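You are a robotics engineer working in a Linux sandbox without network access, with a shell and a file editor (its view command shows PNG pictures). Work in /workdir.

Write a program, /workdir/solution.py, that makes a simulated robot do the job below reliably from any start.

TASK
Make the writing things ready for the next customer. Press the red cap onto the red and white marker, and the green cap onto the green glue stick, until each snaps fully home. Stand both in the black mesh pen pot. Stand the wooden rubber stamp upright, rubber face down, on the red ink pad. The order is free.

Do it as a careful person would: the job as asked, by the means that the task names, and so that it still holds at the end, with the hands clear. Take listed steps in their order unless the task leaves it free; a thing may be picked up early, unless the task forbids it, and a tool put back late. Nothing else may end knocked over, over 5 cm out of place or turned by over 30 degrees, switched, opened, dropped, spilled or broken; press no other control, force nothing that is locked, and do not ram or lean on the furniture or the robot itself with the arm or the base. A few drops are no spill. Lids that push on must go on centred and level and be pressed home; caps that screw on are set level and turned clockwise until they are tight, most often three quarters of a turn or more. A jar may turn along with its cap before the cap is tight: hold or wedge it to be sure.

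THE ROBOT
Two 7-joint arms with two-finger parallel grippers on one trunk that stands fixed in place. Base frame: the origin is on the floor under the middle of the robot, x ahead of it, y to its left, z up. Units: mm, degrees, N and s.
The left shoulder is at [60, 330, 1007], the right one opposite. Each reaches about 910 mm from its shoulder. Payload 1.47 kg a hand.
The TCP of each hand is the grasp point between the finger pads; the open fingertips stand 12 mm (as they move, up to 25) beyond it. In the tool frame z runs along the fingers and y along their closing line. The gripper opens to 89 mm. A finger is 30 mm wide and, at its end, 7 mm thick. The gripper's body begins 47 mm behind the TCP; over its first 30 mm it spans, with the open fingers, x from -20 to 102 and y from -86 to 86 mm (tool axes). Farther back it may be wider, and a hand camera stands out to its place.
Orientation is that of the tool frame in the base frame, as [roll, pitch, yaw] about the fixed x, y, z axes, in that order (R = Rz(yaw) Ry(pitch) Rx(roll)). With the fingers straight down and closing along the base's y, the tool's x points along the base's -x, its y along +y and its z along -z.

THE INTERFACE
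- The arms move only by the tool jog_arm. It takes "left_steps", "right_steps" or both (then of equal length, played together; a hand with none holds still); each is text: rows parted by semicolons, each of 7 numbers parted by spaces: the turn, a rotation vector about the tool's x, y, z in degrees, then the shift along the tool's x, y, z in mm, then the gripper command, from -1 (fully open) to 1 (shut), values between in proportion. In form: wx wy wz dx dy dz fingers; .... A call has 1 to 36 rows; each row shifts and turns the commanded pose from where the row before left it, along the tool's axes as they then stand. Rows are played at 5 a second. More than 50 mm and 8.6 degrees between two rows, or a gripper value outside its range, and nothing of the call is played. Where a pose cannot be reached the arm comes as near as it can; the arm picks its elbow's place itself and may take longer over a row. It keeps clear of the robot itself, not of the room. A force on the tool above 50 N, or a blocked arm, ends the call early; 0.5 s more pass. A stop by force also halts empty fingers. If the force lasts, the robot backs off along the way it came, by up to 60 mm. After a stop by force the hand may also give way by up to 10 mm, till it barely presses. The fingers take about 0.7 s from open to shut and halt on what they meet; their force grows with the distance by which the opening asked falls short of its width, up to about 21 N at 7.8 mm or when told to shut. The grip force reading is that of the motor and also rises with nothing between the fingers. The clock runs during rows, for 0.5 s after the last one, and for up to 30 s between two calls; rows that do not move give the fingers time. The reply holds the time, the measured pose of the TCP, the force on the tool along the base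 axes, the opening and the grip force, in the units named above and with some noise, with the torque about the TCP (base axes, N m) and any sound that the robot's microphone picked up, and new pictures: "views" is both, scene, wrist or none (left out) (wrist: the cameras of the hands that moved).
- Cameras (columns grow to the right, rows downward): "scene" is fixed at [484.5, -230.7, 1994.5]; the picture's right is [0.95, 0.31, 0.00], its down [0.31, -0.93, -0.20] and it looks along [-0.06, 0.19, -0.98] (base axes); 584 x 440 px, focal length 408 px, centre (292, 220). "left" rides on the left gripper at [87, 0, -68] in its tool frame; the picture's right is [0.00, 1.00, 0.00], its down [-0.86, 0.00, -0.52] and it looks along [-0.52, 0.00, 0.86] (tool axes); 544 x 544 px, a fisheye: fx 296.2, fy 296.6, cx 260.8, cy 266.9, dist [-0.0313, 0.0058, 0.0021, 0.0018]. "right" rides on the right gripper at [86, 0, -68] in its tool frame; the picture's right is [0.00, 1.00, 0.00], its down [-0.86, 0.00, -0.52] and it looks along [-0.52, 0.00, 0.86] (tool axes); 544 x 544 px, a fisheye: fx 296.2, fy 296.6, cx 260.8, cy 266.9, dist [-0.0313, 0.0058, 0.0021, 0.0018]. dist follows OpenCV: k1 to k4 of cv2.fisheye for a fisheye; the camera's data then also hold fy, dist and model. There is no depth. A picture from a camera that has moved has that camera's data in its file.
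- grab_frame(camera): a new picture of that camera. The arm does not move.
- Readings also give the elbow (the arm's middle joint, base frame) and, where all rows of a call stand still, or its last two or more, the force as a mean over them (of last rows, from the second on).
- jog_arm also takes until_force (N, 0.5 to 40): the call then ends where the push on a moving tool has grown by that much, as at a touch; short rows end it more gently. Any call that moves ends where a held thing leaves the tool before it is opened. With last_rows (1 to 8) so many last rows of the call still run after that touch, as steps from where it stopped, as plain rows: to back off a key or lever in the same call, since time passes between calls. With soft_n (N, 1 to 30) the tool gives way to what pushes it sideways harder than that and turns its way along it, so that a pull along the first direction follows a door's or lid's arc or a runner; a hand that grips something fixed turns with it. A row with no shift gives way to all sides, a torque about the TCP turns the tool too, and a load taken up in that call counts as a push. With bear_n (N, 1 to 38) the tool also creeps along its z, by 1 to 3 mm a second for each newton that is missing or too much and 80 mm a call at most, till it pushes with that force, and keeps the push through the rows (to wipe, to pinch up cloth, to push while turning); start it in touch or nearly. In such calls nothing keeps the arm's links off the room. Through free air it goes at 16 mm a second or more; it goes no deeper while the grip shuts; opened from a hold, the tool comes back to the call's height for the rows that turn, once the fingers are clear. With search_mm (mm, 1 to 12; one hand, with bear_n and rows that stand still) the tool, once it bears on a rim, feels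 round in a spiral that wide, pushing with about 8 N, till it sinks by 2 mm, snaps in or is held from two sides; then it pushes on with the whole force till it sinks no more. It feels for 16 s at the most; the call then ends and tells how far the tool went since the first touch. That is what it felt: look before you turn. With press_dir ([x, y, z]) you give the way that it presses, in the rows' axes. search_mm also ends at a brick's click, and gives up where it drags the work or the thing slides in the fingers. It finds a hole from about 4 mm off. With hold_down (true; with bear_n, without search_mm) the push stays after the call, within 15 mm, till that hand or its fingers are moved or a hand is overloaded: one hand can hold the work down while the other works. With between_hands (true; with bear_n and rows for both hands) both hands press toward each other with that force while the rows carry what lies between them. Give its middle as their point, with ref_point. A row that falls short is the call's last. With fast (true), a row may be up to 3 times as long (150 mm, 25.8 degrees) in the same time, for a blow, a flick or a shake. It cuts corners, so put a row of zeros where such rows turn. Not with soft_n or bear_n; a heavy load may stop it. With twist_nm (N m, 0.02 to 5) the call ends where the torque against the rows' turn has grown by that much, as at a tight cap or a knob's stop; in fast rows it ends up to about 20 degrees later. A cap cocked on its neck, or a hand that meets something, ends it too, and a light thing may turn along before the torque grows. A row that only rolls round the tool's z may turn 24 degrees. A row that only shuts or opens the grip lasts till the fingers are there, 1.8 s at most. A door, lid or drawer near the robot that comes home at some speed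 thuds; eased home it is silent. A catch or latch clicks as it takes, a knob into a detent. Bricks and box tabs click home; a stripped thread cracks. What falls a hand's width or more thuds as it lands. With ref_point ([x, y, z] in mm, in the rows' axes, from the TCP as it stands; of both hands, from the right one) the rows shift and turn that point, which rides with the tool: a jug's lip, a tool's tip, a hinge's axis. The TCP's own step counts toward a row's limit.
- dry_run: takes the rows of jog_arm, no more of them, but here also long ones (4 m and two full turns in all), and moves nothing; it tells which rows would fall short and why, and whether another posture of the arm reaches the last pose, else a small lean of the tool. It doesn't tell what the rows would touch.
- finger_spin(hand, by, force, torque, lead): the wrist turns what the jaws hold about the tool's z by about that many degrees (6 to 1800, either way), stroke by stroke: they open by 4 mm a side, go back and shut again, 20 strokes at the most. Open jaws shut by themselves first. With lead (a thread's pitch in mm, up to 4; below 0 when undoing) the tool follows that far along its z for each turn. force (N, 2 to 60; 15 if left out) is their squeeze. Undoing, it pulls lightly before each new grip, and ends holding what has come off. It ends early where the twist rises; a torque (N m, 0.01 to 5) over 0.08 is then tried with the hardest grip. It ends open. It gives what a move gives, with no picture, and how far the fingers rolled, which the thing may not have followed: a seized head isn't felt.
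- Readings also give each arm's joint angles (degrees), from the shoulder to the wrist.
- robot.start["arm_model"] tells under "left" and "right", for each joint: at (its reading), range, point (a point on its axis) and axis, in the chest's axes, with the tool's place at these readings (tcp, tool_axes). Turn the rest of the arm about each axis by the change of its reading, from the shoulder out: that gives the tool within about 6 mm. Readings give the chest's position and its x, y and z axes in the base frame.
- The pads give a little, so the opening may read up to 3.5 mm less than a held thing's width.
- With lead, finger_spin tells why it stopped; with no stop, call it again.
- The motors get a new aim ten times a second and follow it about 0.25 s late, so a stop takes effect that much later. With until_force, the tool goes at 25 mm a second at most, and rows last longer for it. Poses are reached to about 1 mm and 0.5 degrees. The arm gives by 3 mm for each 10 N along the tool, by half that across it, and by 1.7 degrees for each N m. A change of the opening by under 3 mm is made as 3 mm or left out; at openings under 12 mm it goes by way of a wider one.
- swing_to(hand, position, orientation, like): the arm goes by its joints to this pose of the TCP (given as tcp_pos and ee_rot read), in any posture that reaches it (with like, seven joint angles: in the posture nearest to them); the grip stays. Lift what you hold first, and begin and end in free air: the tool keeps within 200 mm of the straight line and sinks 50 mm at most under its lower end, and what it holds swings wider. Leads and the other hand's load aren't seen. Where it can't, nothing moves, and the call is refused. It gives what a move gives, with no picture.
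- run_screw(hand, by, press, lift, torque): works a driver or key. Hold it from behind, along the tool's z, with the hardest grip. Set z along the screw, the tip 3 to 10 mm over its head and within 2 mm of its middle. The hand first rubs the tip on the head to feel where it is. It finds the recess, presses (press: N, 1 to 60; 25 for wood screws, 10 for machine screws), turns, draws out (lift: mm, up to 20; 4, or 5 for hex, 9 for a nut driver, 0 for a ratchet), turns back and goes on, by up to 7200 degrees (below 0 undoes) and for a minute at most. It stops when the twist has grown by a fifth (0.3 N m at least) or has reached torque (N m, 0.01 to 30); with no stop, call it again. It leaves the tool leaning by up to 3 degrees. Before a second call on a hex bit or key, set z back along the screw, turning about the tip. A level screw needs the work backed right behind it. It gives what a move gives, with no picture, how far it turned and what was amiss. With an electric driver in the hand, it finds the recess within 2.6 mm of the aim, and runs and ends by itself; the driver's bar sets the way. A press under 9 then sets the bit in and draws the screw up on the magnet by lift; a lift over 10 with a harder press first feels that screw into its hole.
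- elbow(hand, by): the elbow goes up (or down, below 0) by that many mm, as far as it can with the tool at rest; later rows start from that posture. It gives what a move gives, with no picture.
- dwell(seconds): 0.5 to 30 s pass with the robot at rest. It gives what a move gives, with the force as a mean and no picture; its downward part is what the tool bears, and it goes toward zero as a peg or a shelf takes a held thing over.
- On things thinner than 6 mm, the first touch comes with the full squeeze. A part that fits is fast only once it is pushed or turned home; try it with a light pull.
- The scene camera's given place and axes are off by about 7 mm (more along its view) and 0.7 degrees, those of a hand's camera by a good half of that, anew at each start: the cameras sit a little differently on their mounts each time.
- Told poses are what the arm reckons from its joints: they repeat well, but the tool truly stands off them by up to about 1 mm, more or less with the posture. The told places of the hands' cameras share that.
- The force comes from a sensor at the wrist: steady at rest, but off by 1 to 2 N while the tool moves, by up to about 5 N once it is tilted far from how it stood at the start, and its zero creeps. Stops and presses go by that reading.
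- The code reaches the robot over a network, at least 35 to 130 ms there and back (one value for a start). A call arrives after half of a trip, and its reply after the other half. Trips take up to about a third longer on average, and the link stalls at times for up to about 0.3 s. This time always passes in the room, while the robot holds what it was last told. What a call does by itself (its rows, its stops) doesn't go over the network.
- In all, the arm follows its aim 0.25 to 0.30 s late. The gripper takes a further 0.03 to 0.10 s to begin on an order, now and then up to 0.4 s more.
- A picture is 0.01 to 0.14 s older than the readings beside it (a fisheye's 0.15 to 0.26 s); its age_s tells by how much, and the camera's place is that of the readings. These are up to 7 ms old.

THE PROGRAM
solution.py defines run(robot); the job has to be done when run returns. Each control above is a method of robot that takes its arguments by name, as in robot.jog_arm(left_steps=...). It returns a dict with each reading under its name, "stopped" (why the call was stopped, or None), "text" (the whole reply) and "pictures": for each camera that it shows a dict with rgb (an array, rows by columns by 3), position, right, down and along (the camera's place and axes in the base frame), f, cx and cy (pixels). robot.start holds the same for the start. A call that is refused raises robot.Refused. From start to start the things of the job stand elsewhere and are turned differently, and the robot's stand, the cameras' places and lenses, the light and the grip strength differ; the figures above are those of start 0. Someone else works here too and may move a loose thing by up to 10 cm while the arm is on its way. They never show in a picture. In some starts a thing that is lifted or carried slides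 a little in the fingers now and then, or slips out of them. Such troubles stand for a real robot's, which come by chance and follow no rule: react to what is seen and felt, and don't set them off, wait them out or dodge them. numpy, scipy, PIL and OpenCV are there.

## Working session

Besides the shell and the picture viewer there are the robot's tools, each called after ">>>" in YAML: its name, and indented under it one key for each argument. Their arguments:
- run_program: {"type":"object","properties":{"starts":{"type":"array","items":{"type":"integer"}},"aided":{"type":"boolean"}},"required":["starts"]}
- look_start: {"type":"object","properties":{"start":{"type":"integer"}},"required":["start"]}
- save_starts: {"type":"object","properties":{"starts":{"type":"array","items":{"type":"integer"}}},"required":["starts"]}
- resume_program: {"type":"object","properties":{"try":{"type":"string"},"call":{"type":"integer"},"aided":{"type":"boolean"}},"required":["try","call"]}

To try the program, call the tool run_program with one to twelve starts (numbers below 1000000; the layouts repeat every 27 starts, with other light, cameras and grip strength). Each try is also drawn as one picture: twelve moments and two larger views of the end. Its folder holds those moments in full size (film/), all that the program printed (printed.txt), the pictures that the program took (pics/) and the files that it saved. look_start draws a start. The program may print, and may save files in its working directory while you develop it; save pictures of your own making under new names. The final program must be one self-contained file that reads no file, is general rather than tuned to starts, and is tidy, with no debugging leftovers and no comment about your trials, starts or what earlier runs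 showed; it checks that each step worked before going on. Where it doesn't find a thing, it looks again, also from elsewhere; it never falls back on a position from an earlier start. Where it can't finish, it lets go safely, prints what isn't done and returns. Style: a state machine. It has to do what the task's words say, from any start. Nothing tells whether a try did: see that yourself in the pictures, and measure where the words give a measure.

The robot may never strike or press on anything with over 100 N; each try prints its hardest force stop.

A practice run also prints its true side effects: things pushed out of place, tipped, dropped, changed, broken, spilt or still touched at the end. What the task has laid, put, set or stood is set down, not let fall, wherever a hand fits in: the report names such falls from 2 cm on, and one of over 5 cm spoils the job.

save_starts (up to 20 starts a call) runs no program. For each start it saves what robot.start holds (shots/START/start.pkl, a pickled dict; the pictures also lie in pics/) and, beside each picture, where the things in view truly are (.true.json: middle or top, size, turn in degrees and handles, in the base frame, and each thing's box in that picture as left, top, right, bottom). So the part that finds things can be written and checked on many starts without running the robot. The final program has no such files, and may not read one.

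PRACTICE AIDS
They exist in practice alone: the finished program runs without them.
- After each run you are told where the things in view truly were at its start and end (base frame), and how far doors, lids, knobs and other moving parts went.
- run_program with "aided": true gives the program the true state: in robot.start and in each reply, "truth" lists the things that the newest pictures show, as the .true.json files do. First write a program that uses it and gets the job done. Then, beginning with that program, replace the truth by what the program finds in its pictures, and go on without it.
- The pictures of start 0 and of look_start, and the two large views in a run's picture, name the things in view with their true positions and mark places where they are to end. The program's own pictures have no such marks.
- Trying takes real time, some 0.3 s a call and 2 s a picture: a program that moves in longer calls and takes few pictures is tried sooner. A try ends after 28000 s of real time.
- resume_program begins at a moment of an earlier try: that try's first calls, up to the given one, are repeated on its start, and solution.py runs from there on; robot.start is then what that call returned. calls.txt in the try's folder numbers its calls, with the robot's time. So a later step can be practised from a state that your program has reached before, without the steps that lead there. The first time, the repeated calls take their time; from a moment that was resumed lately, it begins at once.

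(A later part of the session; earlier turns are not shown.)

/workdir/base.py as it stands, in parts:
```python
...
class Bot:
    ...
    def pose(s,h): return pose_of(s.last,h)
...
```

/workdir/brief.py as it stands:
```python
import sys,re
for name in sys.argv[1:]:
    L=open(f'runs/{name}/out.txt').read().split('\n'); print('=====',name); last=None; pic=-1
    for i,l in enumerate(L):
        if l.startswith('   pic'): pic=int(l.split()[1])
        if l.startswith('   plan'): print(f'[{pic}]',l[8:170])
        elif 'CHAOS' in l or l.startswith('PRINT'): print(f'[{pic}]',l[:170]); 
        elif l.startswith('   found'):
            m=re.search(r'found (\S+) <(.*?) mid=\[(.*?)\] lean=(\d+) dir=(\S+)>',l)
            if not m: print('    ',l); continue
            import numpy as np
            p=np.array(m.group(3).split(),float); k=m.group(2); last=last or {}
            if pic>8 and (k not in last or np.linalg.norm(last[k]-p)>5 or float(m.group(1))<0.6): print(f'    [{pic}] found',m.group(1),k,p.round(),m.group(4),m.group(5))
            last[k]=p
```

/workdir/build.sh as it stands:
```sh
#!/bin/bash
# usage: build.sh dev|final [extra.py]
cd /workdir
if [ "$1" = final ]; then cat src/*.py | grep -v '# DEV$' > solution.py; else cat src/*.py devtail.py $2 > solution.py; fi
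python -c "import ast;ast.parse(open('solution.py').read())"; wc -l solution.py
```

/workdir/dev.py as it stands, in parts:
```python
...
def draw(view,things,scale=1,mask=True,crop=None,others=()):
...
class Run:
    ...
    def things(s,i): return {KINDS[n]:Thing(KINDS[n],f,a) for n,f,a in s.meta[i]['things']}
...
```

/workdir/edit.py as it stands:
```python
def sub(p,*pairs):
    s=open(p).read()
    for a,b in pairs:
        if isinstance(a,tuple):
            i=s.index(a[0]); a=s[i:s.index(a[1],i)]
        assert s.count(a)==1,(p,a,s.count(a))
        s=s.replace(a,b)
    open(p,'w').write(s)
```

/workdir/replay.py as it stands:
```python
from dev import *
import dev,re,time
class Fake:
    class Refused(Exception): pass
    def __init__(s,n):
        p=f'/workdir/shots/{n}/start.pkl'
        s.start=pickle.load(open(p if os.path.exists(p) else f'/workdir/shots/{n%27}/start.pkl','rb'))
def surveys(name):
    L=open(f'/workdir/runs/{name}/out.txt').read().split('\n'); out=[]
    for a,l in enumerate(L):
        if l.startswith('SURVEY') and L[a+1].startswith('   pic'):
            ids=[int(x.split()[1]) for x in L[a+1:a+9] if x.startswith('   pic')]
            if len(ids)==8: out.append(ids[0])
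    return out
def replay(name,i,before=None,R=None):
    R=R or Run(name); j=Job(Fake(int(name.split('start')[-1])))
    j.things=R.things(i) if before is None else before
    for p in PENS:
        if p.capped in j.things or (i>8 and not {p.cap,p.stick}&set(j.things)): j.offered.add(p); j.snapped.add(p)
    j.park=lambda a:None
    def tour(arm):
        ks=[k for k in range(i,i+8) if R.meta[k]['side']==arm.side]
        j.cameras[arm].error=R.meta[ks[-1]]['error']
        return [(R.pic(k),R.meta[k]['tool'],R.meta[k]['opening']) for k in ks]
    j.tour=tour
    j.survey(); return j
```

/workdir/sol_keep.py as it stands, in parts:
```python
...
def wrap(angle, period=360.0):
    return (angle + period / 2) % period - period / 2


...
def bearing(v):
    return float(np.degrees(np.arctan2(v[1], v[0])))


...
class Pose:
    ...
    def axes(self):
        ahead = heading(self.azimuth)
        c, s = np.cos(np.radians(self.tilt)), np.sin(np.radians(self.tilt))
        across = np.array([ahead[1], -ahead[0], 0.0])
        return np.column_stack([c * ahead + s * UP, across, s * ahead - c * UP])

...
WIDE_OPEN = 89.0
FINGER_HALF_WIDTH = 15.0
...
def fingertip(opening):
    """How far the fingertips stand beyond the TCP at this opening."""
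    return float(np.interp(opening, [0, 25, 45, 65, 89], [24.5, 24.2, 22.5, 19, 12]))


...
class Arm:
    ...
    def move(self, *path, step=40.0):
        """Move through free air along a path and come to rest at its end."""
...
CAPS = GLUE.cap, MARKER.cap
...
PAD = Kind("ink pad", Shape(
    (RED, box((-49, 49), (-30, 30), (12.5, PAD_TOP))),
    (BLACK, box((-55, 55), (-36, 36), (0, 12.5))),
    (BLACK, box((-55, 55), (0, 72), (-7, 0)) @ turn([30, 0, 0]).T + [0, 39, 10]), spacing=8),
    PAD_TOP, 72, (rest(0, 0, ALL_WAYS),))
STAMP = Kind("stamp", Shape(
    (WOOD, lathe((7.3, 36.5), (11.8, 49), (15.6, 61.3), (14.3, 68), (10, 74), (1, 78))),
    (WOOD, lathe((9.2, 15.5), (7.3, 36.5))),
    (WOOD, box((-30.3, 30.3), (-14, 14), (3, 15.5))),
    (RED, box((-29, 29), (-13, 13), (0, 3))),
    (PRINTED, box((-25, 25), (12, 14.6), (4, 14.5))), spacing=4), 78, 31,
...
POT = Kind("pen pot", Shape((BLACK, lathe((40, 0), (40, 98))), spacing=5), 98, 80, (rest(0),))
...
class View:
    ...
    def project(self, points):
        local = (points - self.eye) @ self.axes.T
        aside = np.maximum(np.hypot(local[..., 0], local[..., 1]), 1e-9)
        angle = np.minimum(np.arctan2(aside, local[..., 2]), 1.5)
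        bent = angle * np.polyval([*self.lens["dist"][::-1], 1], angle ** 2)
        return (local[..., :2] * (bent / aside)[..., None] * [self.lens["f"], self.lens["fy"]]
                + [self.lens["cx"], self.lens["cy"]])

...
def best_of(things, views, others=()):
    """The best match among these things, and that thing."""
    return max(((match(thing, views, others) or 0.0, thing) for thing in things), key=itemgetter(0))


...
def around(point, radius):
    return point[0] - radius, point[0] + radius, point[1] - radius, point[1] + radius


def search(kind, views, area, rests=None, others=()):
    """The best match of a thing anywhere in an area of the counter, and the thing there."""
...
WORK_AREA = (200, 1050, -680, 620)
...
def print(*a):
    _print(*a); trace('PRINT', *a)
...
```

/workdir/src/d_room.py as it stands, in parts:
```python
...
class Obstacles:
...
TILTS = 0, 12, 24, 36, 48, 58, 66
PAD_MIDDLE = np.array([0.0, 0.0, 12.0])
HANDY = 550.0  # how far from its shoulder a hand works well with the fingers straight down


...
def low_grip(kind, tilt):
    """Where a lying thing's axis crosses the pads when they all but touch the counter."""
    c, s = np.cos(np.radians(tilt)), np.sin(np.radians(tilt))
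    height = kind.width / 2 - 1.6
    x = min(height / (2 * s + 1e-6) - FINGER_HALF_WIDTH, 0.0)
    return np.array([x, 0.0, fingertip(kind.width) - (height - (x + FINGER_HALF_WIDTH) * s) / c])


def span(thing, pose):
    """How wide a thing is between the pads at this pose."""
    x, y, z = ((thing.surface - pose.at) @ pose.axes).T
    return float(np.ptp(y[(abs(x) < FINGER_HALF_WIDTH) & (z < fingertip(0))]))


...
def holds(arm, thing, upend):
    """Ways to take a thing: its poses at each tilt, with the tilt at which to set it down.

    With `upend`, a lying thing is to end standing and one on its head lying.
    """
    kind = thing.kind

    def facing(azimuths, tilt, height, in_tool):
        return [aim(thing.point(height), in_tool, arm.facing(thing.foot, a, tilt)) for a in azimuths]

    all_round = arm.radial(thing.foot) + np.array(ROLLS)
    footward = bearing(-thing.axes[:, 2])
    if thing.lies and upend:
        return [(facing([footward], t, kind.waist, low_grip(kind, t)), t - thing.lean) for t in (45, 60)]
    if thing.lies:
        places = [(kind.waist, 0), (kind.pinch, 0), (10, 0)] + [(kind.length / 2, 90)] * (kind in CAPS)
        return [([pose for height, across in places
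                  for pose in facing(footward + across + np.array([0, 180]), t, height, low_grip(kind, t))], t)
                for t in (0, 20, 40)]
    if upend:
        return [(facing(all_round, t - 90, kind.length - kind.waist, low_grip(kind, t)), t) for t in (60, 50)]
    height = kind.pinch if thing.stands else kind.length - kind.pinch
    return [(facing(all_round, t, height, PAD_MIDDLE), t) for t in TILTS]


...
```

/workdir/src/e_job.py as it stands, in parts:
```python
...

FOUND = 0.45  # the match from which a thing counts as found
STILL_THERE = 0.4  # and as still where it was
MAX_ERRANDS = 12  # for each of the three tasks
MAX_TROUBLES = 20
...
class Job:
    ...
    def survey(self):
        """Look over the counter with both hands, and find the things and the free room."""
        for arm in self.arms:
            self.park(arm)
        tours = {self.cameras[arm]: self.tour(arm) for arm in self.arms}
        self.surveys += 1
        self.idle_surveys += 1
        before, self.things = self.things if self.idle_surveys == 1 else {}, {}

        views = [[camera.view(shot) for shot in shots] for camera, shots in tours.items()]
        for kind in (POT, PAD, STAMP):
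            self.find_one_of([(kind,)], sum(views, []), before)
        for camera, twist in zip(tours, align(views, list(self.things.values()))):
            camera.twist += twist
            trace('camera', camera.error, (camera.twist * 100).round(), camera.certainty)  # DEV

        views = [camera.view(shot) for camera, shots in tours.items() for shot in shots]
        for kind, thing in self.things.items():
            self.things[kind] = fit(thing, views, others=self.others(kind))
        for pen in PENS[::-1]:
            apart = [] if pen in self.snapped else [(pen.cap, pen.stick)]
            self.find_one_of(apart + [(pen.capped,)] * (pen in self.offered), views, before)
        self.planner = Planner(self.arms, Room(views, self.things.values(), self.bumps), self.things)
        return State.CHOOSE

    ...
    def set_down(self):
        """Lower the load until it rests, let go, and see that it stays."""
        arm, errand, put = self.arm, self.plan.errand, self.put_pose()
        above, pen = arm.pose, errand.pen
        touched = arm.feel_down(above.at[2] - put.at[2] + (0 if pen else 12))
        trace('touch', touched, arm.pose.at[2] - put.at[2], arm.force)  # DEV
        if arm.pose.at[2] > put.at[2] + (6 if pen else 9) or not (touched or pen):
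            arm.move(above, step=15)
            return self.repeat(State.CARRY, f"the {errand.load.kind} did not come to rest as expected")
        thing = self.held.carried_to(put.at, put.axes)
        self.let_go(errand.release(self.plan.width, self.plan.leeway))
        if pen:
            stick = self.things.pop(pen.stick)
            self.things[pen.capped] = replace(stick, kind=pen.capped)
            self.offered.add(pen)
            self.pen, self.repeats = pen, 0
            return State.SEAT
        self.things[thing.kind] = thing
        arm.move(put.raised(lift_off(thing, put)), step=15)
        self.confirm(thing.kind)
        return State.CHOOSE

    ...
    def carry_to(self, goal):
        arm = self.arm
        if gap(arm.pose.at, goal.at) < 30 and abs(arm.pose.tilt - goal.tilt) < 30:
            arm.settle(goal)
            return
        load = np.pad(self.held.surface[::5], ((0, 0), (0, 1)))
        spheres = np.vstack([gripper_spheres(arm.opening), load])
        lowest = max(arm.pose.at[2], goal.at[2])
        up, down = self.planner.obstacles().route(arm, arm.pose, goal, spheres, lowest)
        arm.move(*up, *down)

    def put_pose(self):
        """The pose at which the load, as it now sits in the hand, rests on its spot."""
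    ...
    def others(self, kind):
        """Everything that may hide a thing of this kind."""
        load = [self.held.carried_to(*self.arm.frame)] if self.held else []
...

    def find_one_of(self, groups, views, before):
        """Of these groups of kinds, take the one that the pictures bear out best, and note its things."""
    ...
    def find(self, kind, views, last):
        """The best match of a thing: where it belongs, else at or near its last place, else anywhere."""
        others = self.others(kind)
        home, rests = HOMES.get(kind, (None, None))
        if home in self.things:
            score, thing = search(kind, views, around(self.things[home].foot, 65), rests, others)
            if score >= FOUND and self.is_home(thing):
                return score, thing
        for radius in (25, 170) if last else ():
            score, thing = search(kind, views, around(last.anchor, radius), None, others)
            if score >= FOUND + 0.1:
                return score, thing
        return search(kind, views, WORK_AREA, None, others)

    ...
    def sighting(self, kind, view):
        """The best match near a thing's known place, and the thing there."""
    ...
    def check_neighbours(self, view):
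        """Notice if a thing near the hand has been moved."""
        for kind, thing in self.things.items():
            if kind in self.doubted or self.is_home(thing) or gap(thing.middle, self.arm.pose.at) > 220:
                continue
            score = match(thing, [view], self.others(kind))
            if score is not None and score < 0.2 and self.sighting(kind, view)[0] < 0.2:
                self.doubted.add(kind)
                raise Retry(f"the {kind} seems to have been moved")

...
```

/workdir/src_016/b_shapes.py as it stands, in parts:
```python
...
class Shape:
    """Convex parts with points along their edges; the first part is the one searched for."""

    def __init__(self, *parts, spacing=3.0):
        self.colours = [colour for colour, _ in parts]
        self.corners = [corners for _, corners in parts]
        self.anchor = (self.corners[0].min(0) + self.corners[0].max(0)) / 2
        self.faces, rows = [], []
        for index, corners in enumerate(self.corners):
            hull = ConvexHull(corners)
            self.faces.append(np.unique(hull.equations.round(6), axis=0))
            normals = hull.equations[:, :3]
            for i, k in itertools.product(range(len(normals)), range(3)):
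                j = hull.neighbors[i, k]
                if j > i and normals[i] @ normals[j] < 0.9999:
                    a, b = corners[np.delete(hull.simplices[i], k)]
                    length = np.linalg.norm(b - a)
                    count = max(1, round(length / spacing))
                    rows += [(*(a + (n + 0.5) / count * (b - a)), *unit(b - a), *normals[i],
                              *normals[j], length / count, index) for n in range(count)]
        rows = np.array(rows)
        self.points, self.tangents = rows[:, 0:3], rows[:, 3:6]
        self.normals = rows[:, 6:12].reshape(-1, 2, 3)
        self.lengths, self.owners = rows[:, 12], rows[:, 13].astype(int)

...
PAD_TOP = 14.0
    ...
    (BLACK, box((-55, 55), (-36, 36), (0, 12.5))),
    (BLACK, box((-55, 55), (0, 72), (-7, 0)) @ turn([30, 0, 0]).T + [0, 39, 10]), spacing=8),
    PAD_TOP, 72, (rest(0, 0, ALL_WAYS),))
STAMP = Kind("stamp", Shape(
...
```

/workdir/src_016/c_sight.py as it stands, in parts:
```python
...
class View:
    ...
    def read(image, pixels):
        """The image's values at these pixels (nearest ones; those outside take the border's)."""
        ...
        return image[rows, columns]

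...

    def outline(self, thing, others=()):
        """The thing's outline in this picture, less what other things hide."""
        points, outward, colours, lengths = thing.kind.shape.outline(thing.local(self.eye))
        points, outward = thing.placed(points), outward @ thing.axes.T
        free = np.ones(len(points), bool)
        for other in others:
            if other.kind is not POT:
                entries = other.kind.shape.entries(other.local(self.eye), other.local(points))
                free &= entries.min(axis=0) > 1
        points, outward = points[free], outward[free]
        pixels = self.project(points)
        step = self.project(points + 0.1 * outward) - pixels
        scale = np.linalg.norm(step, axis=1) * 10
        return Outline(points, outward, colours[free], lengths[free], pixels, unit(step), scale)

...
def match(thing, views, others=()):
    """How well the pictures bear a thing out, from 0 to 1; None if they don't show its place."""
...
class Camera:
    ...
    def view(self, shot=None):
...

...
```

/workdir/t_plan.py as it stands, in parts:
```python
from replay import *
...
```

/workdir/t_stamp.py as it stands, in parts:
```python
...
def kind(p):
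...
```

```bash
cd /workdir && cp -r src src_017 && cat > /tmp/e1.py <<'EOF'
import sys; sys.path.insert(0,'/workdir')
from edit import sub
sub('/workdir/src/d_room.py',
 ((('    if thing.lies:\n        places'),'    if upend:\n        return [(facing(all_round, t - 90'),
'''    if thing.lies:
        along, across = footward + np.array([0, 180]), footward + np.array([90, 270])
        places = [(along, kind.waist), (along, kind.pinch), (along, 10)] + [(across, kind.length / 2)] * (kind in CAPS)
        ways = [([pose for azimuths, height in places for pose in facing(azimuths, t, height, low_grip(kind, t))], t)
                for t in (0, 20, 40, 60)]
        if kind is STAMP and abs(thing.lean - 90) < 5:
            ways += [(facing(across, t, 8, BLOCK_END), t) for t in (40, 60)]
        return ways
'''),
 ('PAD_MIDDLE = np.array([0.0, 0.0, 12.0])\n','PAD_MIDDLE = np.array([0.0, 0.0, 12.0])\nBLOCK_END = np.array([0.0, 0.0, 36.0])  # where the stamp\'s axis lies when the pads hold one end of its block\n'))
EOF
python3 /tmp/e1.py && python3 t_plan.py 017_start45:11 017_start46:11; python3 brief.py 017_start45 017_start46 | head -60
```

```text
017_start45:11 [(stamp, array([ 834., -149.,  925.]))]
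   stamp->None up=False lee=8 cost=153 w=74.1 right tilt=40.0 at=[-23.14  27.56   8.96] clear=[37. 35. 24.] 1s
   green cap->glue stick up=False lee=8 cost=4 w=24.8 right tilt=0.0 at=[ 0.  0. 34.] clear=[34. inf 12.] 0s
   marker->None up=True lee=8 cost=16 w=18.0 right tilt=45.0 at=[-20.38  -0.    68.56] clear=[31. inf  4.] 0s
017_start46:11 [(stamp, array([ 809., -295.,  925.]))]
   stamp->None up=False lee=8 cost=140 w=74.1 right tilt=40.0 at=[-23.14  27.56   8.96] clear=[inf 27. 24.] 1s
   green cap->glue stick up=False lee=8 cost=4 w=25.0 right tilt=0.0 at=[ 0.  0. 34.] clear=[33. inf 12.] 1s
   marker->None up=True lee=8 cost=12 w=18.0 left tilt=45.0 at=[-20.38  -0.    68.56] clear=[31. inf  4.] 1s
===== 017_start45
[7] cost=35 right stamp->ink pad upend=False leeway=8 w=31 take=([ 874.4 -169.4  979. ] az=11 tilt=48) put=([757.2 -13.8 993. ] az=-21 tilt=48) 1
[10]    CHAOS drop <stamp mid=[ 811.4  -75.3 1017.6] lean=0 dir=121>
[10] PRINT Starting over from a fresh look: the held thing left the tool (practice).
    [18] found 0.63 stamp [ 834. -149.  925.] 88 -42
[18] cost=4 right green cap->glue stick upend=False leeway=8 w=25 take=([ 430.5 -149.9  944. ] az=26 tilt=0) put=([ 551.5 -245.4 1021.5] az=-80 tilt=0) 1
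[22] cost=15 right capped glue stick->pen pot upend=False leeway=8 w=25 take=([ 552.  -245.3 1011. ] az=10 tilt=0) put=([ 404.6    0.1 1015. ] az=59 tilt=0) 1
[27] cost=16 right marker->None upend=True leeway=8 w=18 take=([431.7 199.8 939.4] az=-0 tilt=45) put=([419.8 186.3 978.6] az=174 tilt=-45) 1
[32] cost=4 left red cap->marker upend=False leeway=8 w=18 take=([420.3 300.2 952. ] az=-5 tilt=0) put=([ 443.5  184.1 1053.5] az=-111 tilt=0) 1
[36] cost=7 left capped marker->pen pot upend=False leeway=8 w=18 take=([ 441.4  183.6 1039. ] az=-21 tilt=0) put=([ 390.6  -25.3 1043. ] az=-122 tilt=0) 1
    [49] found 0.96 capped marker [390. -26. 982.] 0 6
    [49] found 0.88 capped glue stick [406.   0. 962.] 0 -0
[65] PRINT Not done: the stamp does not stand on the ink pad.
===== 017_start46
[7] cost=36 right stamp->ink pad upend=False leeway=8 w=31 take=([ 796.8 -286.   979. ] az=3 tilt=48) put=([778.8 -32.3 993. ] az=68 tilt=48) 1
[10]    CHAOS drop <stamp mid=[ 801.8 -237.8 1016. ] lean=0 dir=11>
[10] PRINT Starting over from a fresh look: the held thing left the tool (practice).
    [18] found 0.64 stamp [ 809. -295.  925.] 88 -88
[18] cost=4 right green cap->glue stick upend=False leeway=8 w=25 take=([ 480.1 -199.4  944. ] az=17 tilt=0) put=([ 419.3 -106.6 1021.5] az=-58 tilt=0) 1
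[22] cost=19 left capped glue stick->pen pot upend=False leeway=8 w=25 take=([ 417.  -105.  1010.7] az=-51 tilt=12) put=([ 582.5   31.7 1014.7] az=-30 tilt=12) 1
[26] PRINT Starting over from a fresh look: the marker seems to have been moved.
    [34] found 0.95 capped glue stick [ 420. -107.  958.] 0 9
[34] cost=21 right capped glue stick->pen pot upend=False leeway=8 w=25 take=([ 417.7 -108.  1010.7] az=32 tilt=12) put=([ 570.8   29.5 1014.7] az=35 tilt=12) 1
[39] cost=12 left marker->None upend=True leeway=8 w=18 take=([481.4 150.6 939.4] az=0 tilt=45) put=([465.5 115.7 978.6] az=-86 tilt=-45) 1
[42]    CHAOS drop <marker mid=[469.7 141.2 989.9] lean=58 dir=149>
[42] PRINT Starting over from a fresh look: the held thing left the tool (practice).
    [50] found 0.90 marker [441. 158. 919.] 90 149
    [50] found 0.95 capped glue stick [574.  31. 962.] 0 -3
[50] cost=19 right marker->None upend=True leeway=8 w=18 take=([436.3 160.3 939.4] az=-31 tilt=45) put=([444.  139.9 978.6] az=169 tilt=-45) 1
[55] cost=4 left red cap->marker upend=False leeway=8 w=18 take=([469.6 250.4 952. ] az=-11 tilt=0) put=([ 461.5  136.5 1053.5] az=-116 tilt=0) 1
[58] PRINT Starting over from a fresh look: the left arm stopped: stopped in row 8 (left hand): the held thing left the tool; the commanded pose is now the measured one.
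    [66] found 0.90 red cap [460. 273. 919.] 90 -65
    [66] found 0.93 marker [462. 137. 974.] 0 -2
[66] cost=9 left red cap->None upend=True leeway=8 w=18 take=([455.2 283.8 939.4] az=-65 tilt=45) put=([484.2 277.5 944.6] az=-7 tilt=-45) 1
[70] PRINT Starting over from a fresh look: the red cap has shifted in the fingers.
[78] cost=11 left red cap->None upend=True leeway=8 w=18 take=([454.7 286.6 936.7] az=-65 tilt=60) put=([481.6 277.8 947.3] az=-7 tilt=-30) 1
[83] cost=10 left red cap->marker upend=False leeway=8 w=18 take=([460.4 280.9 951.7] az=-7 tilt=12) put=([ 459.9  137.7 1053.2] az=-26 tilt=12) 1
[87] cost=21 right capped marker->pen pot upend=False leeway=8 w=18 take=([ 458.5  132.8 1038. ] az=49 tilt=24) put=([ 594.    42.5 1042. ] az=35 tilt=24) 1
    [100] found 0.95 capped marker [599.  47. 982.] 0 -3
[116] PRINT Not done: the stamp does not stand on the ink pad.
```

```bash
cd /workdir && sed -i 's/BLOCK_END = np.array(\[0.0, 0.0, 36.0\])/BLOCK_END = np.array([0.0, 0.0, 41.0])/' src/d_room.py && python3 t_plan.py 017_start45:11 017_start46:11 | grep stamp; cat runs/017_start46/out.txt | sed -n '/take=(\[ 417.  -105/,/PRINT/p' | head -40
```

```text
017_start45:11 [(stamp, array([ 834., -149.,  925.]))]
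   stamp->None up=False lee=8 cost=153 w=63.0 right tilt=40.0 at=[-26.35  31.39   9.1 ] clear=[42. 38. 28.] 1s
017_start46:11 [(stamp, array([ 809., -295.,  925.]))]
   stamp->None up=False lee=8 cost=140 w=63.0 right tilt=40.0 at=[-26.35  31.39   9.1 ] clear=[inf 29. 28.] 1s
   plan cost=19 left capped glue stick->pen pot upend=False leeway=8 w=25 take=([ 417.  -105.  1010.7] az=-51 tilt=12) put=([ 582.5   31.7 1014.7] az=-30 tilt=12) 1
TAKE t=242 left ([ 400.  430. 1250.] az=15 tilt=31)
   pic 23 left
   pic 24 left
   refit capped glue stick 0.99 [0.6 0.4 0. ]
   pic 25 left
CARRY t=263 left ([ 417.6 -104.6 1060.7] az=-51 tilt=12)
   pic 26 left
   change capped glue stick 0.00 24.50
PRINT Starting over from a fresh look: the marker seems to have been moved.
```

```bash
cd /workdir && cat > /tmp/e2.py <<'EOF'
import sys; sys.path.insert(0,'/workdir')
from edit import sub
sub('/workdir/src/d_room.py',
 ('np.array([0.0, 0.0, 41.0])','np.array([0.0, 0.0, 39.0])'),
 ('np.ptp(y[(abs(x) < FINGER_HALF_WIDTH) & (z < fingertip(0))])','np.ptp(y[(abs(x) < FINGER_HALF_WIDTH) & (abs(y) < WIDE_OPEN / 2) & (z < fingertip(0))])'))
sub('/workdir/src/c_sight.py',
 ('''    def outline(self, thing, others=()):
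        """The thing's outline in this picture''','''    def shows(self, thing, others):
        """Whether most of a thing's outline is in this picture and not hidden."""
        whole, free = self.outline(thing), self.outline(thing, others)
        return free.lengths @ self.read(self.open, free.pixels) > 0.7 * whole.lengths.sum()

    def outline(self, thing, others=()):
        """The thing's outline in this picture'''))
sub('/workdir/src/e_job.py',
 ('''            score = match(thing, [view], self.others(kind))
            if score is not None and score < 0.2 and self.sighting(kind, view)[0] < 0.2:
''','''            if view.shows(thing, self.others(kind)) and self.sighting(kind, view, 0.2)[0] < 0.2:
'''),
 ('''        if arm.pose.at[2] > put.at[2] + (6 if pen else 9) or not (touched or pen):
''','''        if arm.pose.at[2] > put.at[2] + (6 if pen else 9) or (errand.onto and not pen and not touched):
'''),
 ('''        arm.move(*up, *down)

    def put_pose''','''        arm.move(*up, *down, step=15)

    def put_pose'''))
EOF
python3 /tmp/e2.py; python3 t_plan.py 017_start45:11 017_start46:11 | grep stamp; grep -h "touch" runs/01[567]*/out.txt | awk '{print $2}' | sort | uniq -c; grep -B6 "touch False" runs/01[567]*/out.txt | grep -E "touch|change" | grep -v -A1 -E "(green|red) cap" | head -40
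```

```text
017_start45:11 [(stamp, array([ 834., -149.,  925.]))]
   stamp->None up=False lee=8 cost=153 w=15.5 right tilt=40.0 at=[-25.07  29.86   9.04] clear=[36. 33. 18.] 1s
017_start46:11 [(stamp, array([ 809., -295.,  925.]))]
   stamp->None up=False lee=8 cost=140 w=15.5 right tilt=40.0 at=[-25.07  29.86   9.04] clear=[inf 23. 18.] 1s
     74 False
    174 True
runs/015_start16/out.txt:   touch False 0.00 [ 0.   0.2 -0.2]
runs/015_start16/out.txt:   touch False 0.00 [ 0.   0.2 -0.1]
runs/015_start17/out.txt:   touch False 0.00 [-0.6 -0.1 -0.1]
runs/015_start17/out.txt:   touch False 0.00 [-0.1 -0.3 -0.5]
runs/015_start18/out.txt:   touch False 0.00 [ 0.2 -0.3  0.1]
runs/015_start18/out.txt:   touch False 0.00 [ 0.   0.3 -0.1]
runs/015_start19/out.txt:   touch False 0.00 [ 0.2 -0.1  0.3]
runs/015_start19/out.txt:   touch False 0.00 [-0.2 -0.2  0.2]
runs/015_start20/out.txt:   touch False 0.00 [0.2 0.1 0. ]
runs/015_start20/out.txt:   touch False 0.00 [-0.1 -0.7  0.1]
runs/015_start21/out.txt:   touch False 0.00 [0.1 0.2 0. ]
runs/015_start21/out.txt:   touch False 0.00 [ 0.3 -0.1  0.1]
runs/015_start22/out.txt:   touch False 0.00 [ 0.1 -0.5  0. ]
runs/015_start22/out.txt:   touch False 0.00 [ 0.1  0.3 -0.4]
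runs/015_start23/out.txt:   touch False 0.00 [ 0.2  0.1 -0.3]
runs/015_start23/out.txt:   touch False 0.00 [0.4 0.1 0.4]
runs/015_start24/out.txt:   touch False 0.00 [-0.3 -0.3 -0.1]
runs/015_start24/out.txt:   touch False 0.00 [0.  0.1 0. ]
runs/015_start25/out.txt:   touch False 0.00 [-0.1 -0.2 -0.2]
runs/015_start25/out.txt:   touch False 0.00 [ 0.  -0.2 -0.3]
runs/015_start26/out.txt:   touch False 0.00 [-0.1 -0.1  0.2]
runs/015_start26/out.txt:   touch False 0.00 [ 0.1  0.2 -0.6]
runs/015_start27/out.txt:   touch False 0.00 [-0.3  0.4  0.3]
runs/015_start27/out.txt:   touch False 0.00 [-0.1 -0.2 -0.1]
runs/016_start28/out.txt-   change green cap 0.00 24.40
runs/016_start28/out.txt:   touch False 0.00 [0.1 0.1 0.1]
runs/016_start28/out.txt-   change red cap 0.00 17.20
runs/016_start28/out.txt:   touch False 0.00 [-0.5  0.   0. ]
runs/016_start29/out.txt-   change green cap 0.00 24.30
runs/016_start29/out.txt:   touch False 0.00 [-0.1  0.4  0.3]
runs/016_start29/out.txt-   change red cap 0.00 17.30
runs/016_start29/out.txt:   touch False 0.00 [-0.6  0.5  0.4]
runs/016_start30/out.txt-   change green cap 0.00 24.40
runs/016_start30/out.txt:   touch False 0.00 [ 0.2 -0.1  0.6]
runs/016_start30/out.txt-   change red cap 0.00 17.10
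runs/016_start30/out.txt:   touch False 0.00 [ 0.7 -0.1  0.2]
runs/016_start31/out.txt-   change green cap 0.00 24.50
runs/016_start31/out.txt:   touch False 0.00 [0.  0.3 0.2]
runs/016_start31/out.txt-   change red cap 0.00 17.30
runs/016_start31/out.txt:   touch False 0.00 [ 0.5 -0.2 -0.1]
```

```bash
cd /workdir && cat > /tmp/e3.py <<'EOF'
import sys; sys.path.insert(0,'/workdir')
from edit import sub
sub('/workdir/src/e_job.py',
 ('''            if view.shows(thing, self.others(kind)) and self.sighting(kind, view, 0.2)[0] < 0.2:
''','''            others = self.others(kind)
            if not view.shows(thing, others) or best_of([thing], [view], others)[0] >= GONE:
                continue
            if self.sighting(kind, view)[0] < GONE:
'''),
 ('STILL_THERE = 0.4  # and as still where it was\n','STILL_THERE = 0.4  # as still where it was\nGONE = 0.2  # and below which it is missed in passing\n'),
 ('FOUND = 0.45 ','FOUND = 0.48 '),
 ('''        for kind in (POT, PAD, STAMP):
            self.find_one_of([(kind,)], sum(views, []), before)
''','''        for kind in (POT, PAD, STAMP):
            self.find_one_of([(kind,)], sum(views, []), before)
'''))
EOF
python3 /tmp/e3.py; sed -n 215,240p runs/017_start44/out.txt; cat > /tmp/t1.py <<'EOF'
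import sys; sys.path.insert(0,'/workdir')
from replay import *
R=Run('017_start44'); i=surveys('017_start44')[-1]
print(surveys('017_start44'))
for i in surveys('017_start44'):
    T=R.things(i+7) 
    V=[R.view(k,last_error=True) for k in range(i,i+8)]
    if PAD in T and STAMP in T:
        print(i, match(T[PAD],V), match(T[PAD],V,[T[STAMP]]), [None if m is None else round(m,2) for m in [match(T[PAD],[v],[T[STAMP]]) for v in V]])
EOF
python3 /tmp/t1.py
```

```text
PRINT Starting over from a fresh look: the held thing left the tool (practice).
RECOVER t=576 left ([ 504.7   59.8 1159.5] az=-31 tilt=0)
SURVEY t=578 left ([ 504.7   59.8 1159.5] az=-31 tilt=0)
   pic 68 left
   pic 69 left
   pic 70 left
   pic 71 left
   pic 72 right
   pic 73 right
   pic 74 right
   pic 75 right
   options [[0.91]]
   found 0.91 <pen pot mid=[525.   48.9 959. ] lean=0 dir=-1>
   options [[0.4]]
   found 0.40 <ink pad mid=[ 530.5 -130.3  917. ] lean=0 dir=-86>
   options [[0.61]]
   found 0.61 <stamp mid=[ 533.1 -143.3  949. ] lean=0 dir=103>
   camera [-7.7 -3.1  9.7] [-19. -71.  -7.] 0.58
   camera [-0.5 -0.6 -1.9] [30.  5. 28.] 0.71
   options [[0.94]]
   found 0.94 <capped marker mid=[473.1  89.9 977.5] lean=0 dir=1>
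   options [[0.92]]
   found 0.92 <capped glue stick mid=[531.5  44.  962.5] lean=0 dir=-2>
CHOOSE t=621 left ([ 400.  430. 1250.] az=15 tilt=31)
   plan cost=20 left capped marker->pen pot upend=False leeway=8 w=18 take=([ 471.4   91.7 1038.7] az=-45 tilt=12) put=([ 503.3   61.  1042.7] az=-31 tilt=12) 1
TAKE t=621 left ([ 400.  430. 1250.] az=15 tilt=31)
[0, 12, 43, 68, 81]
12 0.688875509230651 0.688875509230651 [np.float64(0.45), np.float64(0.31), np.float64(0.51), np.float64(0.33), np.float64(0.62), np.float64(0.71), np.float64(0.64), np.float64(0.77)]
43 0.6273796640784871 0.670008400798442 [np.float64(0.38), np.float64(0.29), np.float64(0.4), np.float64(0.19), np.float64(0.52), np.float64(0.78), np.float64(0.74), np.float64(0.73)]
68 0.6020679086185983 0.6511573976987431 [np.float64(0.33), np.float64(0.28), np.float64(0.38), np.float64(0.23), np.float64(0.61), np.float64(0.76), np.float64(0.71), np.float64(0.69)]
```

```bash
cd /workdir && grep -E "camera|found.*ink" runs/017_start44/out.txt; cat > /tmp/t1.py <<'EOF'
import sys; sys.path.insert(0,'/workdir')
from replay import *
R=Run('017_start44'); i=68
T=R.things(i+7) 
V=[R.view(k,last_error=True) for k in range(i,i+8)]
print(T[PAD].middle,T[STAMP].middle)
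for rad in (25,170):
  for oth in ([T[POT]],[T[POT],T[STAMP]]):
    s,t=search(PAD,V,around(T[PAD].anchor,rad),None,oth); print(rad,len(oth),s,t.middle,bearing(t.axes[:,0]))
print(bearing(T[PAD].axes[:,0]))
ims=[draw(v,[T[PAD],T[STAMP]],2,crop=(v.project(T[PAD].middle),100)) for v in V]
cv2.imwrite('v/m.png',np.vstack([np.hstack(ims[:4]),np.hstack(ims[4:])]))
EOF
python3 /tmp/t1.py
```

```text
   found 0.70 <ink pad mid=[ 532.2 -139.3  917. ] lean=0 dir=-87>
   camera [-7.3 -3.   9.1] [-18. -74.  -2.] 0.54
   camera [-1.2 -0.6 -2. ] [22. 21. 22.] 0.60
   found 0.73 <ink pad mid=[ 531.6 -138.5  917. ] lean=0 dir=-87>
   camera [-7.3 -3.   9.1] [-18. -75.   0.] 0.54
   camera [-0.5 -0.6 -1.9] [15.  8. 22.] 0.71
   found 0.67 <ink pad mid=[ 531.3 -136.1  917. ] lean=0 dir=-87>
   camera [-7.7 -3.1  9.7] [-24. -80.  -1.] 0.58
   camera [-0.5 -0.6 -1.9] [25. -1. 24.] 0.71
   found 0.40 <ink pad mid=[ 530.5 -130.3  917. ] lean=0 dir=-86>
   camera [-7.7 -3.1  9.7] [-19. -71.  -7.] 0.58
   camera [-0.5 -0.6 -1.9] [30.  5. 28.] 0.71
   found 0.71 <ink pad mid=[ 531.3 -137.9  917. ] lean=0 dir=-87>
   camera [-7.7 -3.1  9.7] [-28. -72.  -2.] 0.58
   camera [-0.5 -0.6 -1.9] [17.  3. 22.] 0.71
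[ 530.91 -138.16  917.  ] [ 531.48 -138.29  963.  ]
25 1 0.5648695515228296 [ 532.67 -135.44  917.  ] -88.26631827842172
25 2 0.6243898333647102 [ 532.57 -135.95  917.  ] -88.1356285860769
170 1 0.31579615164659663 [ 532.07 -122.45  917.  ] -88.10220293073642
170 2 0.3494880302627044 [ 532.1  -123.57  917.  ] -87.94241822169914
-86.46823674414773
```

View /workdir/v/m.png

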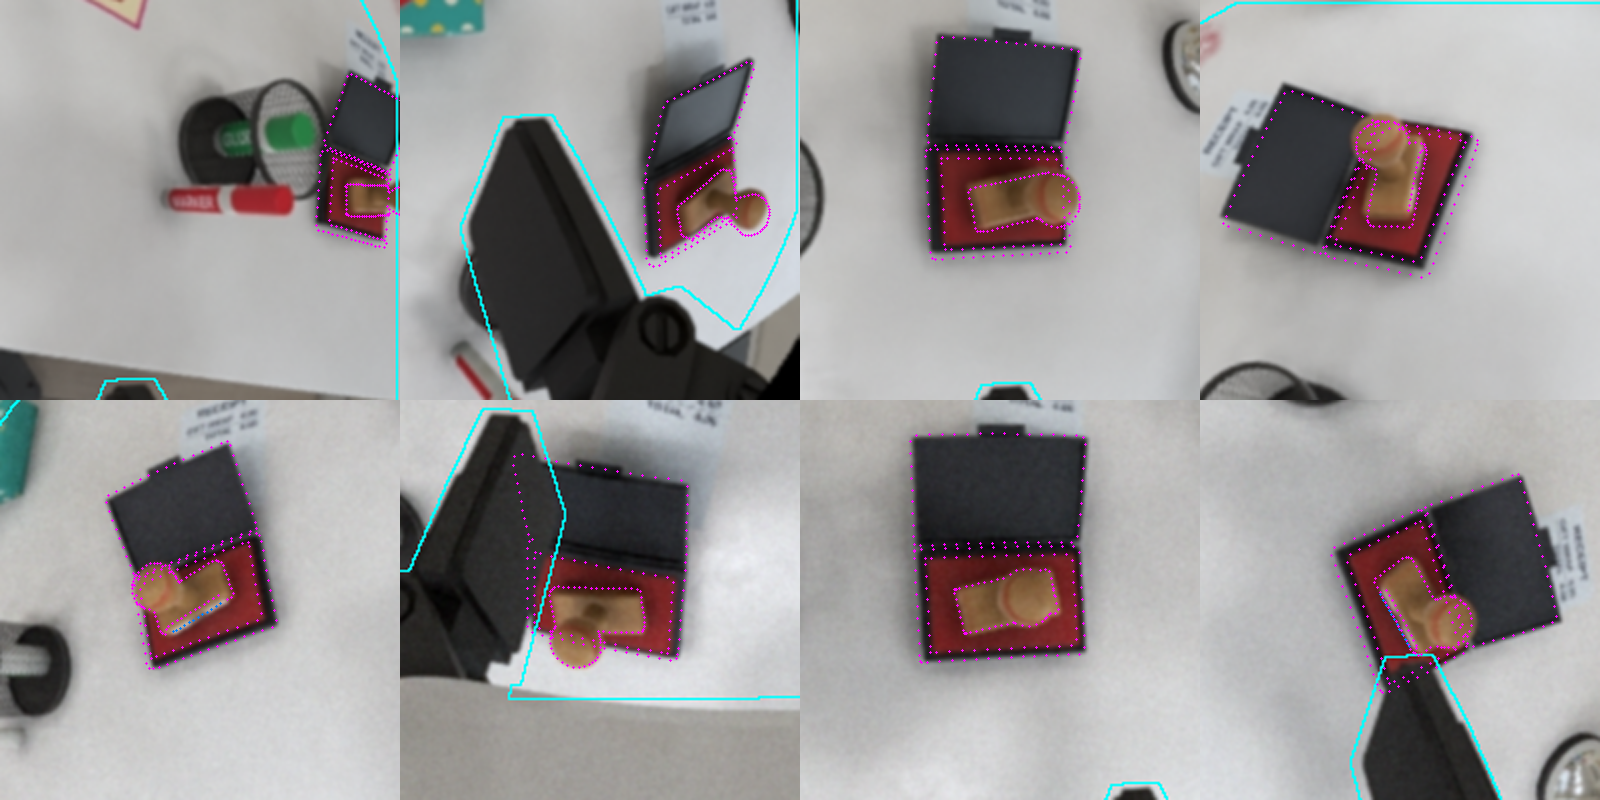

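```bash
cd /workdir && cat > /tmp/e4.py <<'EOF'
import sys; sys.path.insert(0,'/workdir')
from edit import sub
sub('/workdir/src/b_shapes.py',
 ('''    """Convex parts with points along their edges; the first part is the one searched for."""

    def __init__(self, *parts, spacing=3.0):''','''    """Convex parts with points along their edges. A search goes by the anchor, a point of the first part."""

    def __init__(self, *parts, spacing=3.0, off_centre=(0, 0, 0)):'''),
 ('self.anchor = (self.corners[0].min(0) + self.corners[0].max(0)) / 2','self.anchor = (self.corners[0].min(0) + self.corners[0].max(0)) / 2 + off_centre'),
 ('''[0, 39, 10]), spacing=8),
    PAD_TOP,''','''[0, 39, 10]),
    spacing=8, off_centre=(40, -21, 0)), PAD_TOP,'''))
EOF
python3 /tmp/e4.py; python3 /tmp/t1.py; cat > /tmp/t2.py <<'EOF'
import sys,re; sys.path.insert(0,'/workdir')
from replay import *
for name in sys.argv[1:]:
    R=Run(name)
    for i in (surveys(name)[0],surveys(name)[-1]):
        T=R.things(min(i+8,len(R.meta)-1)); V=[R.view(k,last_error=True) for k in range(i,i+8)]
        t0=time.time(); s,t=search(PAD,V,WORK_AREA,None,[T[POT]])
        print(name,i,round(s,2),(t.middle-T[PAD].middle).round(1),round(wrap(bearing(t.axes[:,0])-bearing(T[PAD].axes[:,0]))),round(time.time()-t0,1),flush=True)
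EOF
(python3 /tmp/t2.py 016_start2[89] 016_start28 016_start29 016_start30 016_start31 016_start32 016_start33 2>&1 | tail -20) 
```

```text
[ 530.91 -138.16  917.  ] [ 531.48 -138.29  963.  ]
25 1 0.6546182154535087 [ 532.64 -139.12  917.  ] -86.55540782290576
25 2 0.7061990559983703 [ 532.57 -139.14  917.  ] -86.51445742329537
170 1 0.6544798163426016 [ 533.04 -139.08  917.  ] -86.56092605557924
170 2 0.705532732175557 [ 532.87 -139.11  917.  ] -86.54105312751524
-86.46823674414773
Traceback (most recent call last):
  File "/tmp/t2.py", line 5, in <module>
    for i in (surveys(name)[0],surveys(name)[-1]):
              ~~~~~~~^^^^^^
  File "/workdir/replay.py", line 9, in surveys
    L=open(f'/workdir/runs/{name}/out.txt').read().split('\n'); out=[]
      ~~~~^^^^^^^^^^^^^^^^^^^^^^^^^^^^^^^^^
FileNotFoundError: [Errno 2] No such file or directory: '/workdir/runs/016_start2[89]/out.txt'
```

```bash
cd /workdir && (python3 /tmp/t2.py 016_start{28,29,30,31,32,33,34,35,36,37,38,39} > o1 2>&1 &  python3 /tmp/t2.py 015_start{16,17,18,19,20,21,22,23,24,25,26,27} > o2 2>&1; wait); cat o1 o2
```

```text
016_start28 0 0.77 [0.  0.9 0. ] 0 7.8
016_start28 47 0.67 [0.2 1.1 0. ] 0 5.7
016_start29 0 0.73 [ 0.4 -0.8  0. ] -1 5.6
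016_start29 144 0.65 [-0.1 -1.8  0. ] -1 3.6
016_start30 0 0.75 [0.6 1.1 0. ] 0 7.3
016_start30 36 0.72 [1.3 1.  0. ] -1 7.5
016_start31 0 0.72 [-1.9  0.7  0. ] 0 7.6
016_start31 36 0.72 [-1.8  1.4  0. ] 0 8.0
016_start32 0 0.75 [1.  0.7 0. ] 0 7.4
016_start32 36 0.69 [1.7 0.5 0. ] 1 7.5
016_start33 0 0.74 [0.7 0.4 0. ] 0 8.3
016_start33 36 0.72 [0.6 0.4 0. ] 0 9.0
016_start34 0 0.71 [0.6 0.8 0. ] 0 5.7
016_start34 41 0.68 [-0.   1.1  0. ] 0 5.9
016_start35 0 0.71 [ 2.  -1.7  0. ] 0 8.5
016_start35 46 0.66 [ 1.8 -2.3  0. ] 0 7.1
016_start36 0 0.74 [1.3 1.8 0. ] 1 7.1
016_start36 36 0.69 [0.8 1.1 0. ] 0 7.5
016_start37 0 0.74 [-1.2  0.5  0. ] 0 7.1
016_start37 36 0.68 [-1.4  0.6  0. ] 0 6.5
016_start38 0 0.75 [0.5 1.3 0. ] 0 8.2
016_start38 41 0.71 [0.9 0.6 0. ] 0 9.7
016_start39 0 0.75 [-1.8 -1.1  0. ] 0 6.8
016_start39 36 0.7 [-1.9 -1.3  0. ] 0 7.0
Traceback (most recent call last):
  File "/tmp/t2.py", line 5, in <module>
    for i in (surveys(name)[0],surveys(name)[-1]):
              ~~~~~~~~~~~~~^^^
IndexError: list index out of range
```

```bash
cd /workdir && ./build.sh final && grep -n "trace" solution.py; awk 'length>120' solution.py | wc -l; python3 -m pyflakes solution.py 2>&1 | head
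```

```text
1682 solution.py
266:        cosine = np.clip((np.trace(axes.T @ pose.axes) - 1) / 2, -1, 1)
1
python3.13: No module named pyflakes
```

>>> run_program:
  starts: [52,53]

```text
start 52: the program ran to its end; ended at 488 s after 292 calls; force stops 0; side effects: none; picture: runs/019_start52/film.png
truly, at the start (base frame, mm): marker middle [387.0, 150.0, 919.0], turned -90.0 degrees; pen pot middle [354.0, -97.0, 959.0], turned -18.0 degrees; glue stick middle [394.0, -241.0, 954.0], turned 5.0 degrees; rubber stamp middle [621.0, 19.0, 949.0], turned -176.0 degrees; ink pad middle [523.0, -49.0, 917.0], turned -179.0 degrees; glue stick cap middle [380.0, -200.0, 925.0], turned -90.0 degrees; marker cap middle [370.0, 250.0, 932.0], turned -90.0 degrees; ink pad lid middle [524.0, -121.0, 936.0], turned to 150.0 degrees (shut 0.0, open 150.0)
truly, at the end (base frame, mm): marker middle [345.0, -79.0, 977.0], turned 144.0 degrees; pen pot middle [354.0, -97.0, 959.0], turned -18.0 degrees; glue stick middle [362.0, -93.0, 958.0], turned 28.0 degrees; rubber stamp middle [524.0, -52.0, 963.0], turned 172.0 degrees; ink pad middle [523.0, -49.0, 917.0], turned -179.0 degrees; box lid middle [625.0, 460.0, 1005.0], turned -86.0 degrees; bell plunger middle [610.0, -360.0, 966.0], slid to -0.0 (shut 0.0, open 4.0); gift box middle [625.0, 460.0, 958.0], turned -86.0 degrees; desk bell middle [610.0, -360.0, 933.0], turned -90.0 degrees; gift card middle [590.0, 310.0, 910.0], turned -88.0 degrees; marker cap middle [345.0, -79.0, 1027.0], turned -114.0 degrees; glue stick cap middle [362.0, -93.0, 996.0], turned -72.0 degrees
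truly, parts that move: ink pad lid turns from 0 (shut) to 150 (open) degrees: 150 at the start, 150 to 150 on the way, 150 at the end; bell plunger slides from 0 (shut) to 4 (open) mm: -0 at the start, -0 to -0 on the way, -0 at the end; candy scale tare button slides from 0 (shut) to 2 (open) mm: -0 at the start, -0 to -0 on the way, -0 at the end; toy car front wheels turns from 0 (shut) to 360 (open) degrees: -0 at the start, -0 to -0 on the way, -0 at the end; spray bottle trigger turns from 0 (shut) to 20 (open) degrees: -0 at the start, -0 to -0 on the way, -0 at the end
Starting over from a fresh look: the marker seems to have been moved.
The writing things are ready.

start 53: the program ran to its end; ended at 1201 s after 685 calls; force stops 0; side effects: none; picture: runs/019_start53/film.png
truly, at the start (base frame, mm): marker middle [487.0, 150.0, 919.0], turned -90.0 degrees; pen pot middle [584.0, -202.0, 959.0], turned -137.0 degrees; glue stick middle [550.0, -47.0, 954.0], turned 57.0 degrees; rubber stamp middle [842.0, -254.0, 949.0], turned -66.0 degrees; ink pad middle [648.0, 74.0, 917.0], turned 175.0 degrees; marker cap middle [470.0, 250.0, 932.0], turned -90.0 degrees; ink pad lid middle [641.0, 2.0, 936.0], turned to 150.0 degrees (shut 0.0, open 150.0); glue stick cap middle [480.0, -200.0, 925.0], turned -90.0 degrees; scribbled gift card middle [695.0, 180.0, 910.0], turned -102.0 degrees
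truly, at the end (base frame, mm): marker middle [568.0, -211.0, 977.0], turned 86.0 degrees; pen pot middle [584.0, -202.0, 959.0], turned -137.0 degrees; glue stick middle [592.0, -197.0, 958.0], turned 56.0 degrees; rubber stamp middle [648.0, 75.0, 963.0], turned -7.0 degrees; ink pad middle [648.0, 74.0, 917.0], turned 175.0 degrees; marker cap middle [568.0, -211.0, 1027.0], turned 147.0 degrees; glue stick cap middle [592.0, -197.0, 996.0], turned 67.0 degrees; box lid middle [725.0, 460.0, 1005.0], turned -86.0 degrees; bell plunger middle [710.0, -360.0, 966.0], slid to -0.0 (shut 0.0, open 4.0); gift box middle [725.0, 460.0, 958.0], turned -86.0 degrees
truly, parts that move: ink pad lid turns from 0 (shut) to 150 (open) degrees: 150 at the start, 150 to 150 on the way, 150 at the end; bell plunger slides from 0 (shut) to 4 (open) mm: -0 at the start, -0 to -0 on the way, -0 at the end; candy scale tare button slides from 0 (shut) to 2 (open) mm: -0 at the start, -0 to -0 on the way, -0 at the end; top right unit drawer slides from 0 (shut) to 475 (open) mm: 0 at the start, 0 to 0 on the way, 0 at the end; second right unit drawer slides from 0 (shut) to 475 (open) mm: 0 at the start, 0 to 0 on the way, 0 at the end; toy car front wheels turns from 0 (shut) to 360 (open) degrees: -0 at the start, -0 to -0 on the way, -0 at the end
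Starting over from a fresh look: the red cap did not snap home.
Starting over from a fresh look: the red cap did not snap home.
Starting over from a fresh look: the red cap did not snap home.
Starting over from a fresh look: the red cap did not snap home.
Starting over from a fresh look: the red cap did not snap home.
Starting over from a fresh look: the red cap did not snap home.
Starting over from a fresh look: the red cap did not snap home.
Starting over from a fresh look: the right arm fell short.
Starting over from a fresh look: the red cap did not snap home.
The writing things are ready.
```

```bash
cd /workdir && ls runs/019_start53 && wc -l runs/019_start53/calls.txt && sed -n 200,290p runs/019_start53/calls.txt | cut -c1-220
```

```text
calls.txt
film
film.png
pics
printed.txt
solution.py
685 runs/019_start53/calls.txt
200 352.2 s dwell
201 352.3 s grab_frame
202 355.4 s jog_arm
203 356.5 s dwell
204 356.6 s grab_frame
205 359.4 s jog_arm
206 360.5 s dwell
207 360.6 s grab_frame
208 363.9 s jog_arm
209 365.1 s dwell
210 365.2 s grab_frame
211 366.1 s jog_arm
212 369.8 s jog_arm
213 372.0 s jog_arm
214 373.1 s dwell
215 373.3 s grab_frame
216 376.6 s jog_arm
217 377.7 s dwell
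218 377.8 s grab_frame
219 380.5 s jog_arm
220 381.6 s dwell
221 381.8 s grab_frame
222 385.1 s jog_arm
223 386.2 s dwell
224 386.3 s grab_frame
225 387.2 s jog_arm
226 390.9 s jog_arm
227 410.2 s jog_arm
228 413.3 s jog_arm
229 414.4 s dwell
230 414.5 s grab_frame
231 415.7 s jog_arm
232 416.8 s dwell
233 416.9 s grab_frame
234 418.1 s jog_arm
235 419.9 s jog_arm
236 422.2 s jog_arm
237 423.5 s jog_arm
238 424.8 s jog_arm
239 426.1 s jog_arm
240 427.3 s jog_arm
241 428.6 s jog_arm
242 429.9 s jog_arm
243 431.2 s jog_arm
244 432.5 s jog_arm
245 434.7 s jog_arm
246 436.0 s jog_arm
247 437.1 s jog_arm
248 438.7 s jog_arm
249 441.6 s jog_arm
250 443.3 s jog_arm
251 444.4 s dwell
252 444.5 s grab_frame
253 447.6 s jog_arm
254 448.7 s dwell
255 448.9 s grab_frame
256 451.6 s jog_arm
257 452.7 s dwell
258 452.8 s grab_frame
259 456.1 s jog_arm
260 457.2 s dwell
261 457.4 s grab_frame
262 458.3 s jog_arm
263 461.9 s jog_arm
264 463.6 s jog_arm
265 464.7 s dwell
266 464.8 s grab_frame
267 468.0 s jog_arm
268 469.1 s dwell
269 469.2 s grab_frame
270 471.9 s jog_arm
271 473.1 s dwell
272 473.2 s grab_frame
273 476.5 s jog_arm
274 477.6 s dwell
275 477.8 s grab_frame
276 478.7 s jog_arm
277 482.3 s jog_arm
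278 500.4 s jog_arm
279 503.6 s jog_arm
280 504.7 s dwell
281 504.9 s grab_frame
282 506.0 s jog_arm
283 507.1 s dwell
284 507.2 s grab_frame
285 508.4 s jog_arm
286 510.2 s jog_arm
287 512.6 s jog_arm
288 513.8 s jog_arm
289 515.1 s jog_arm
290 516.4 s jog_arm
```

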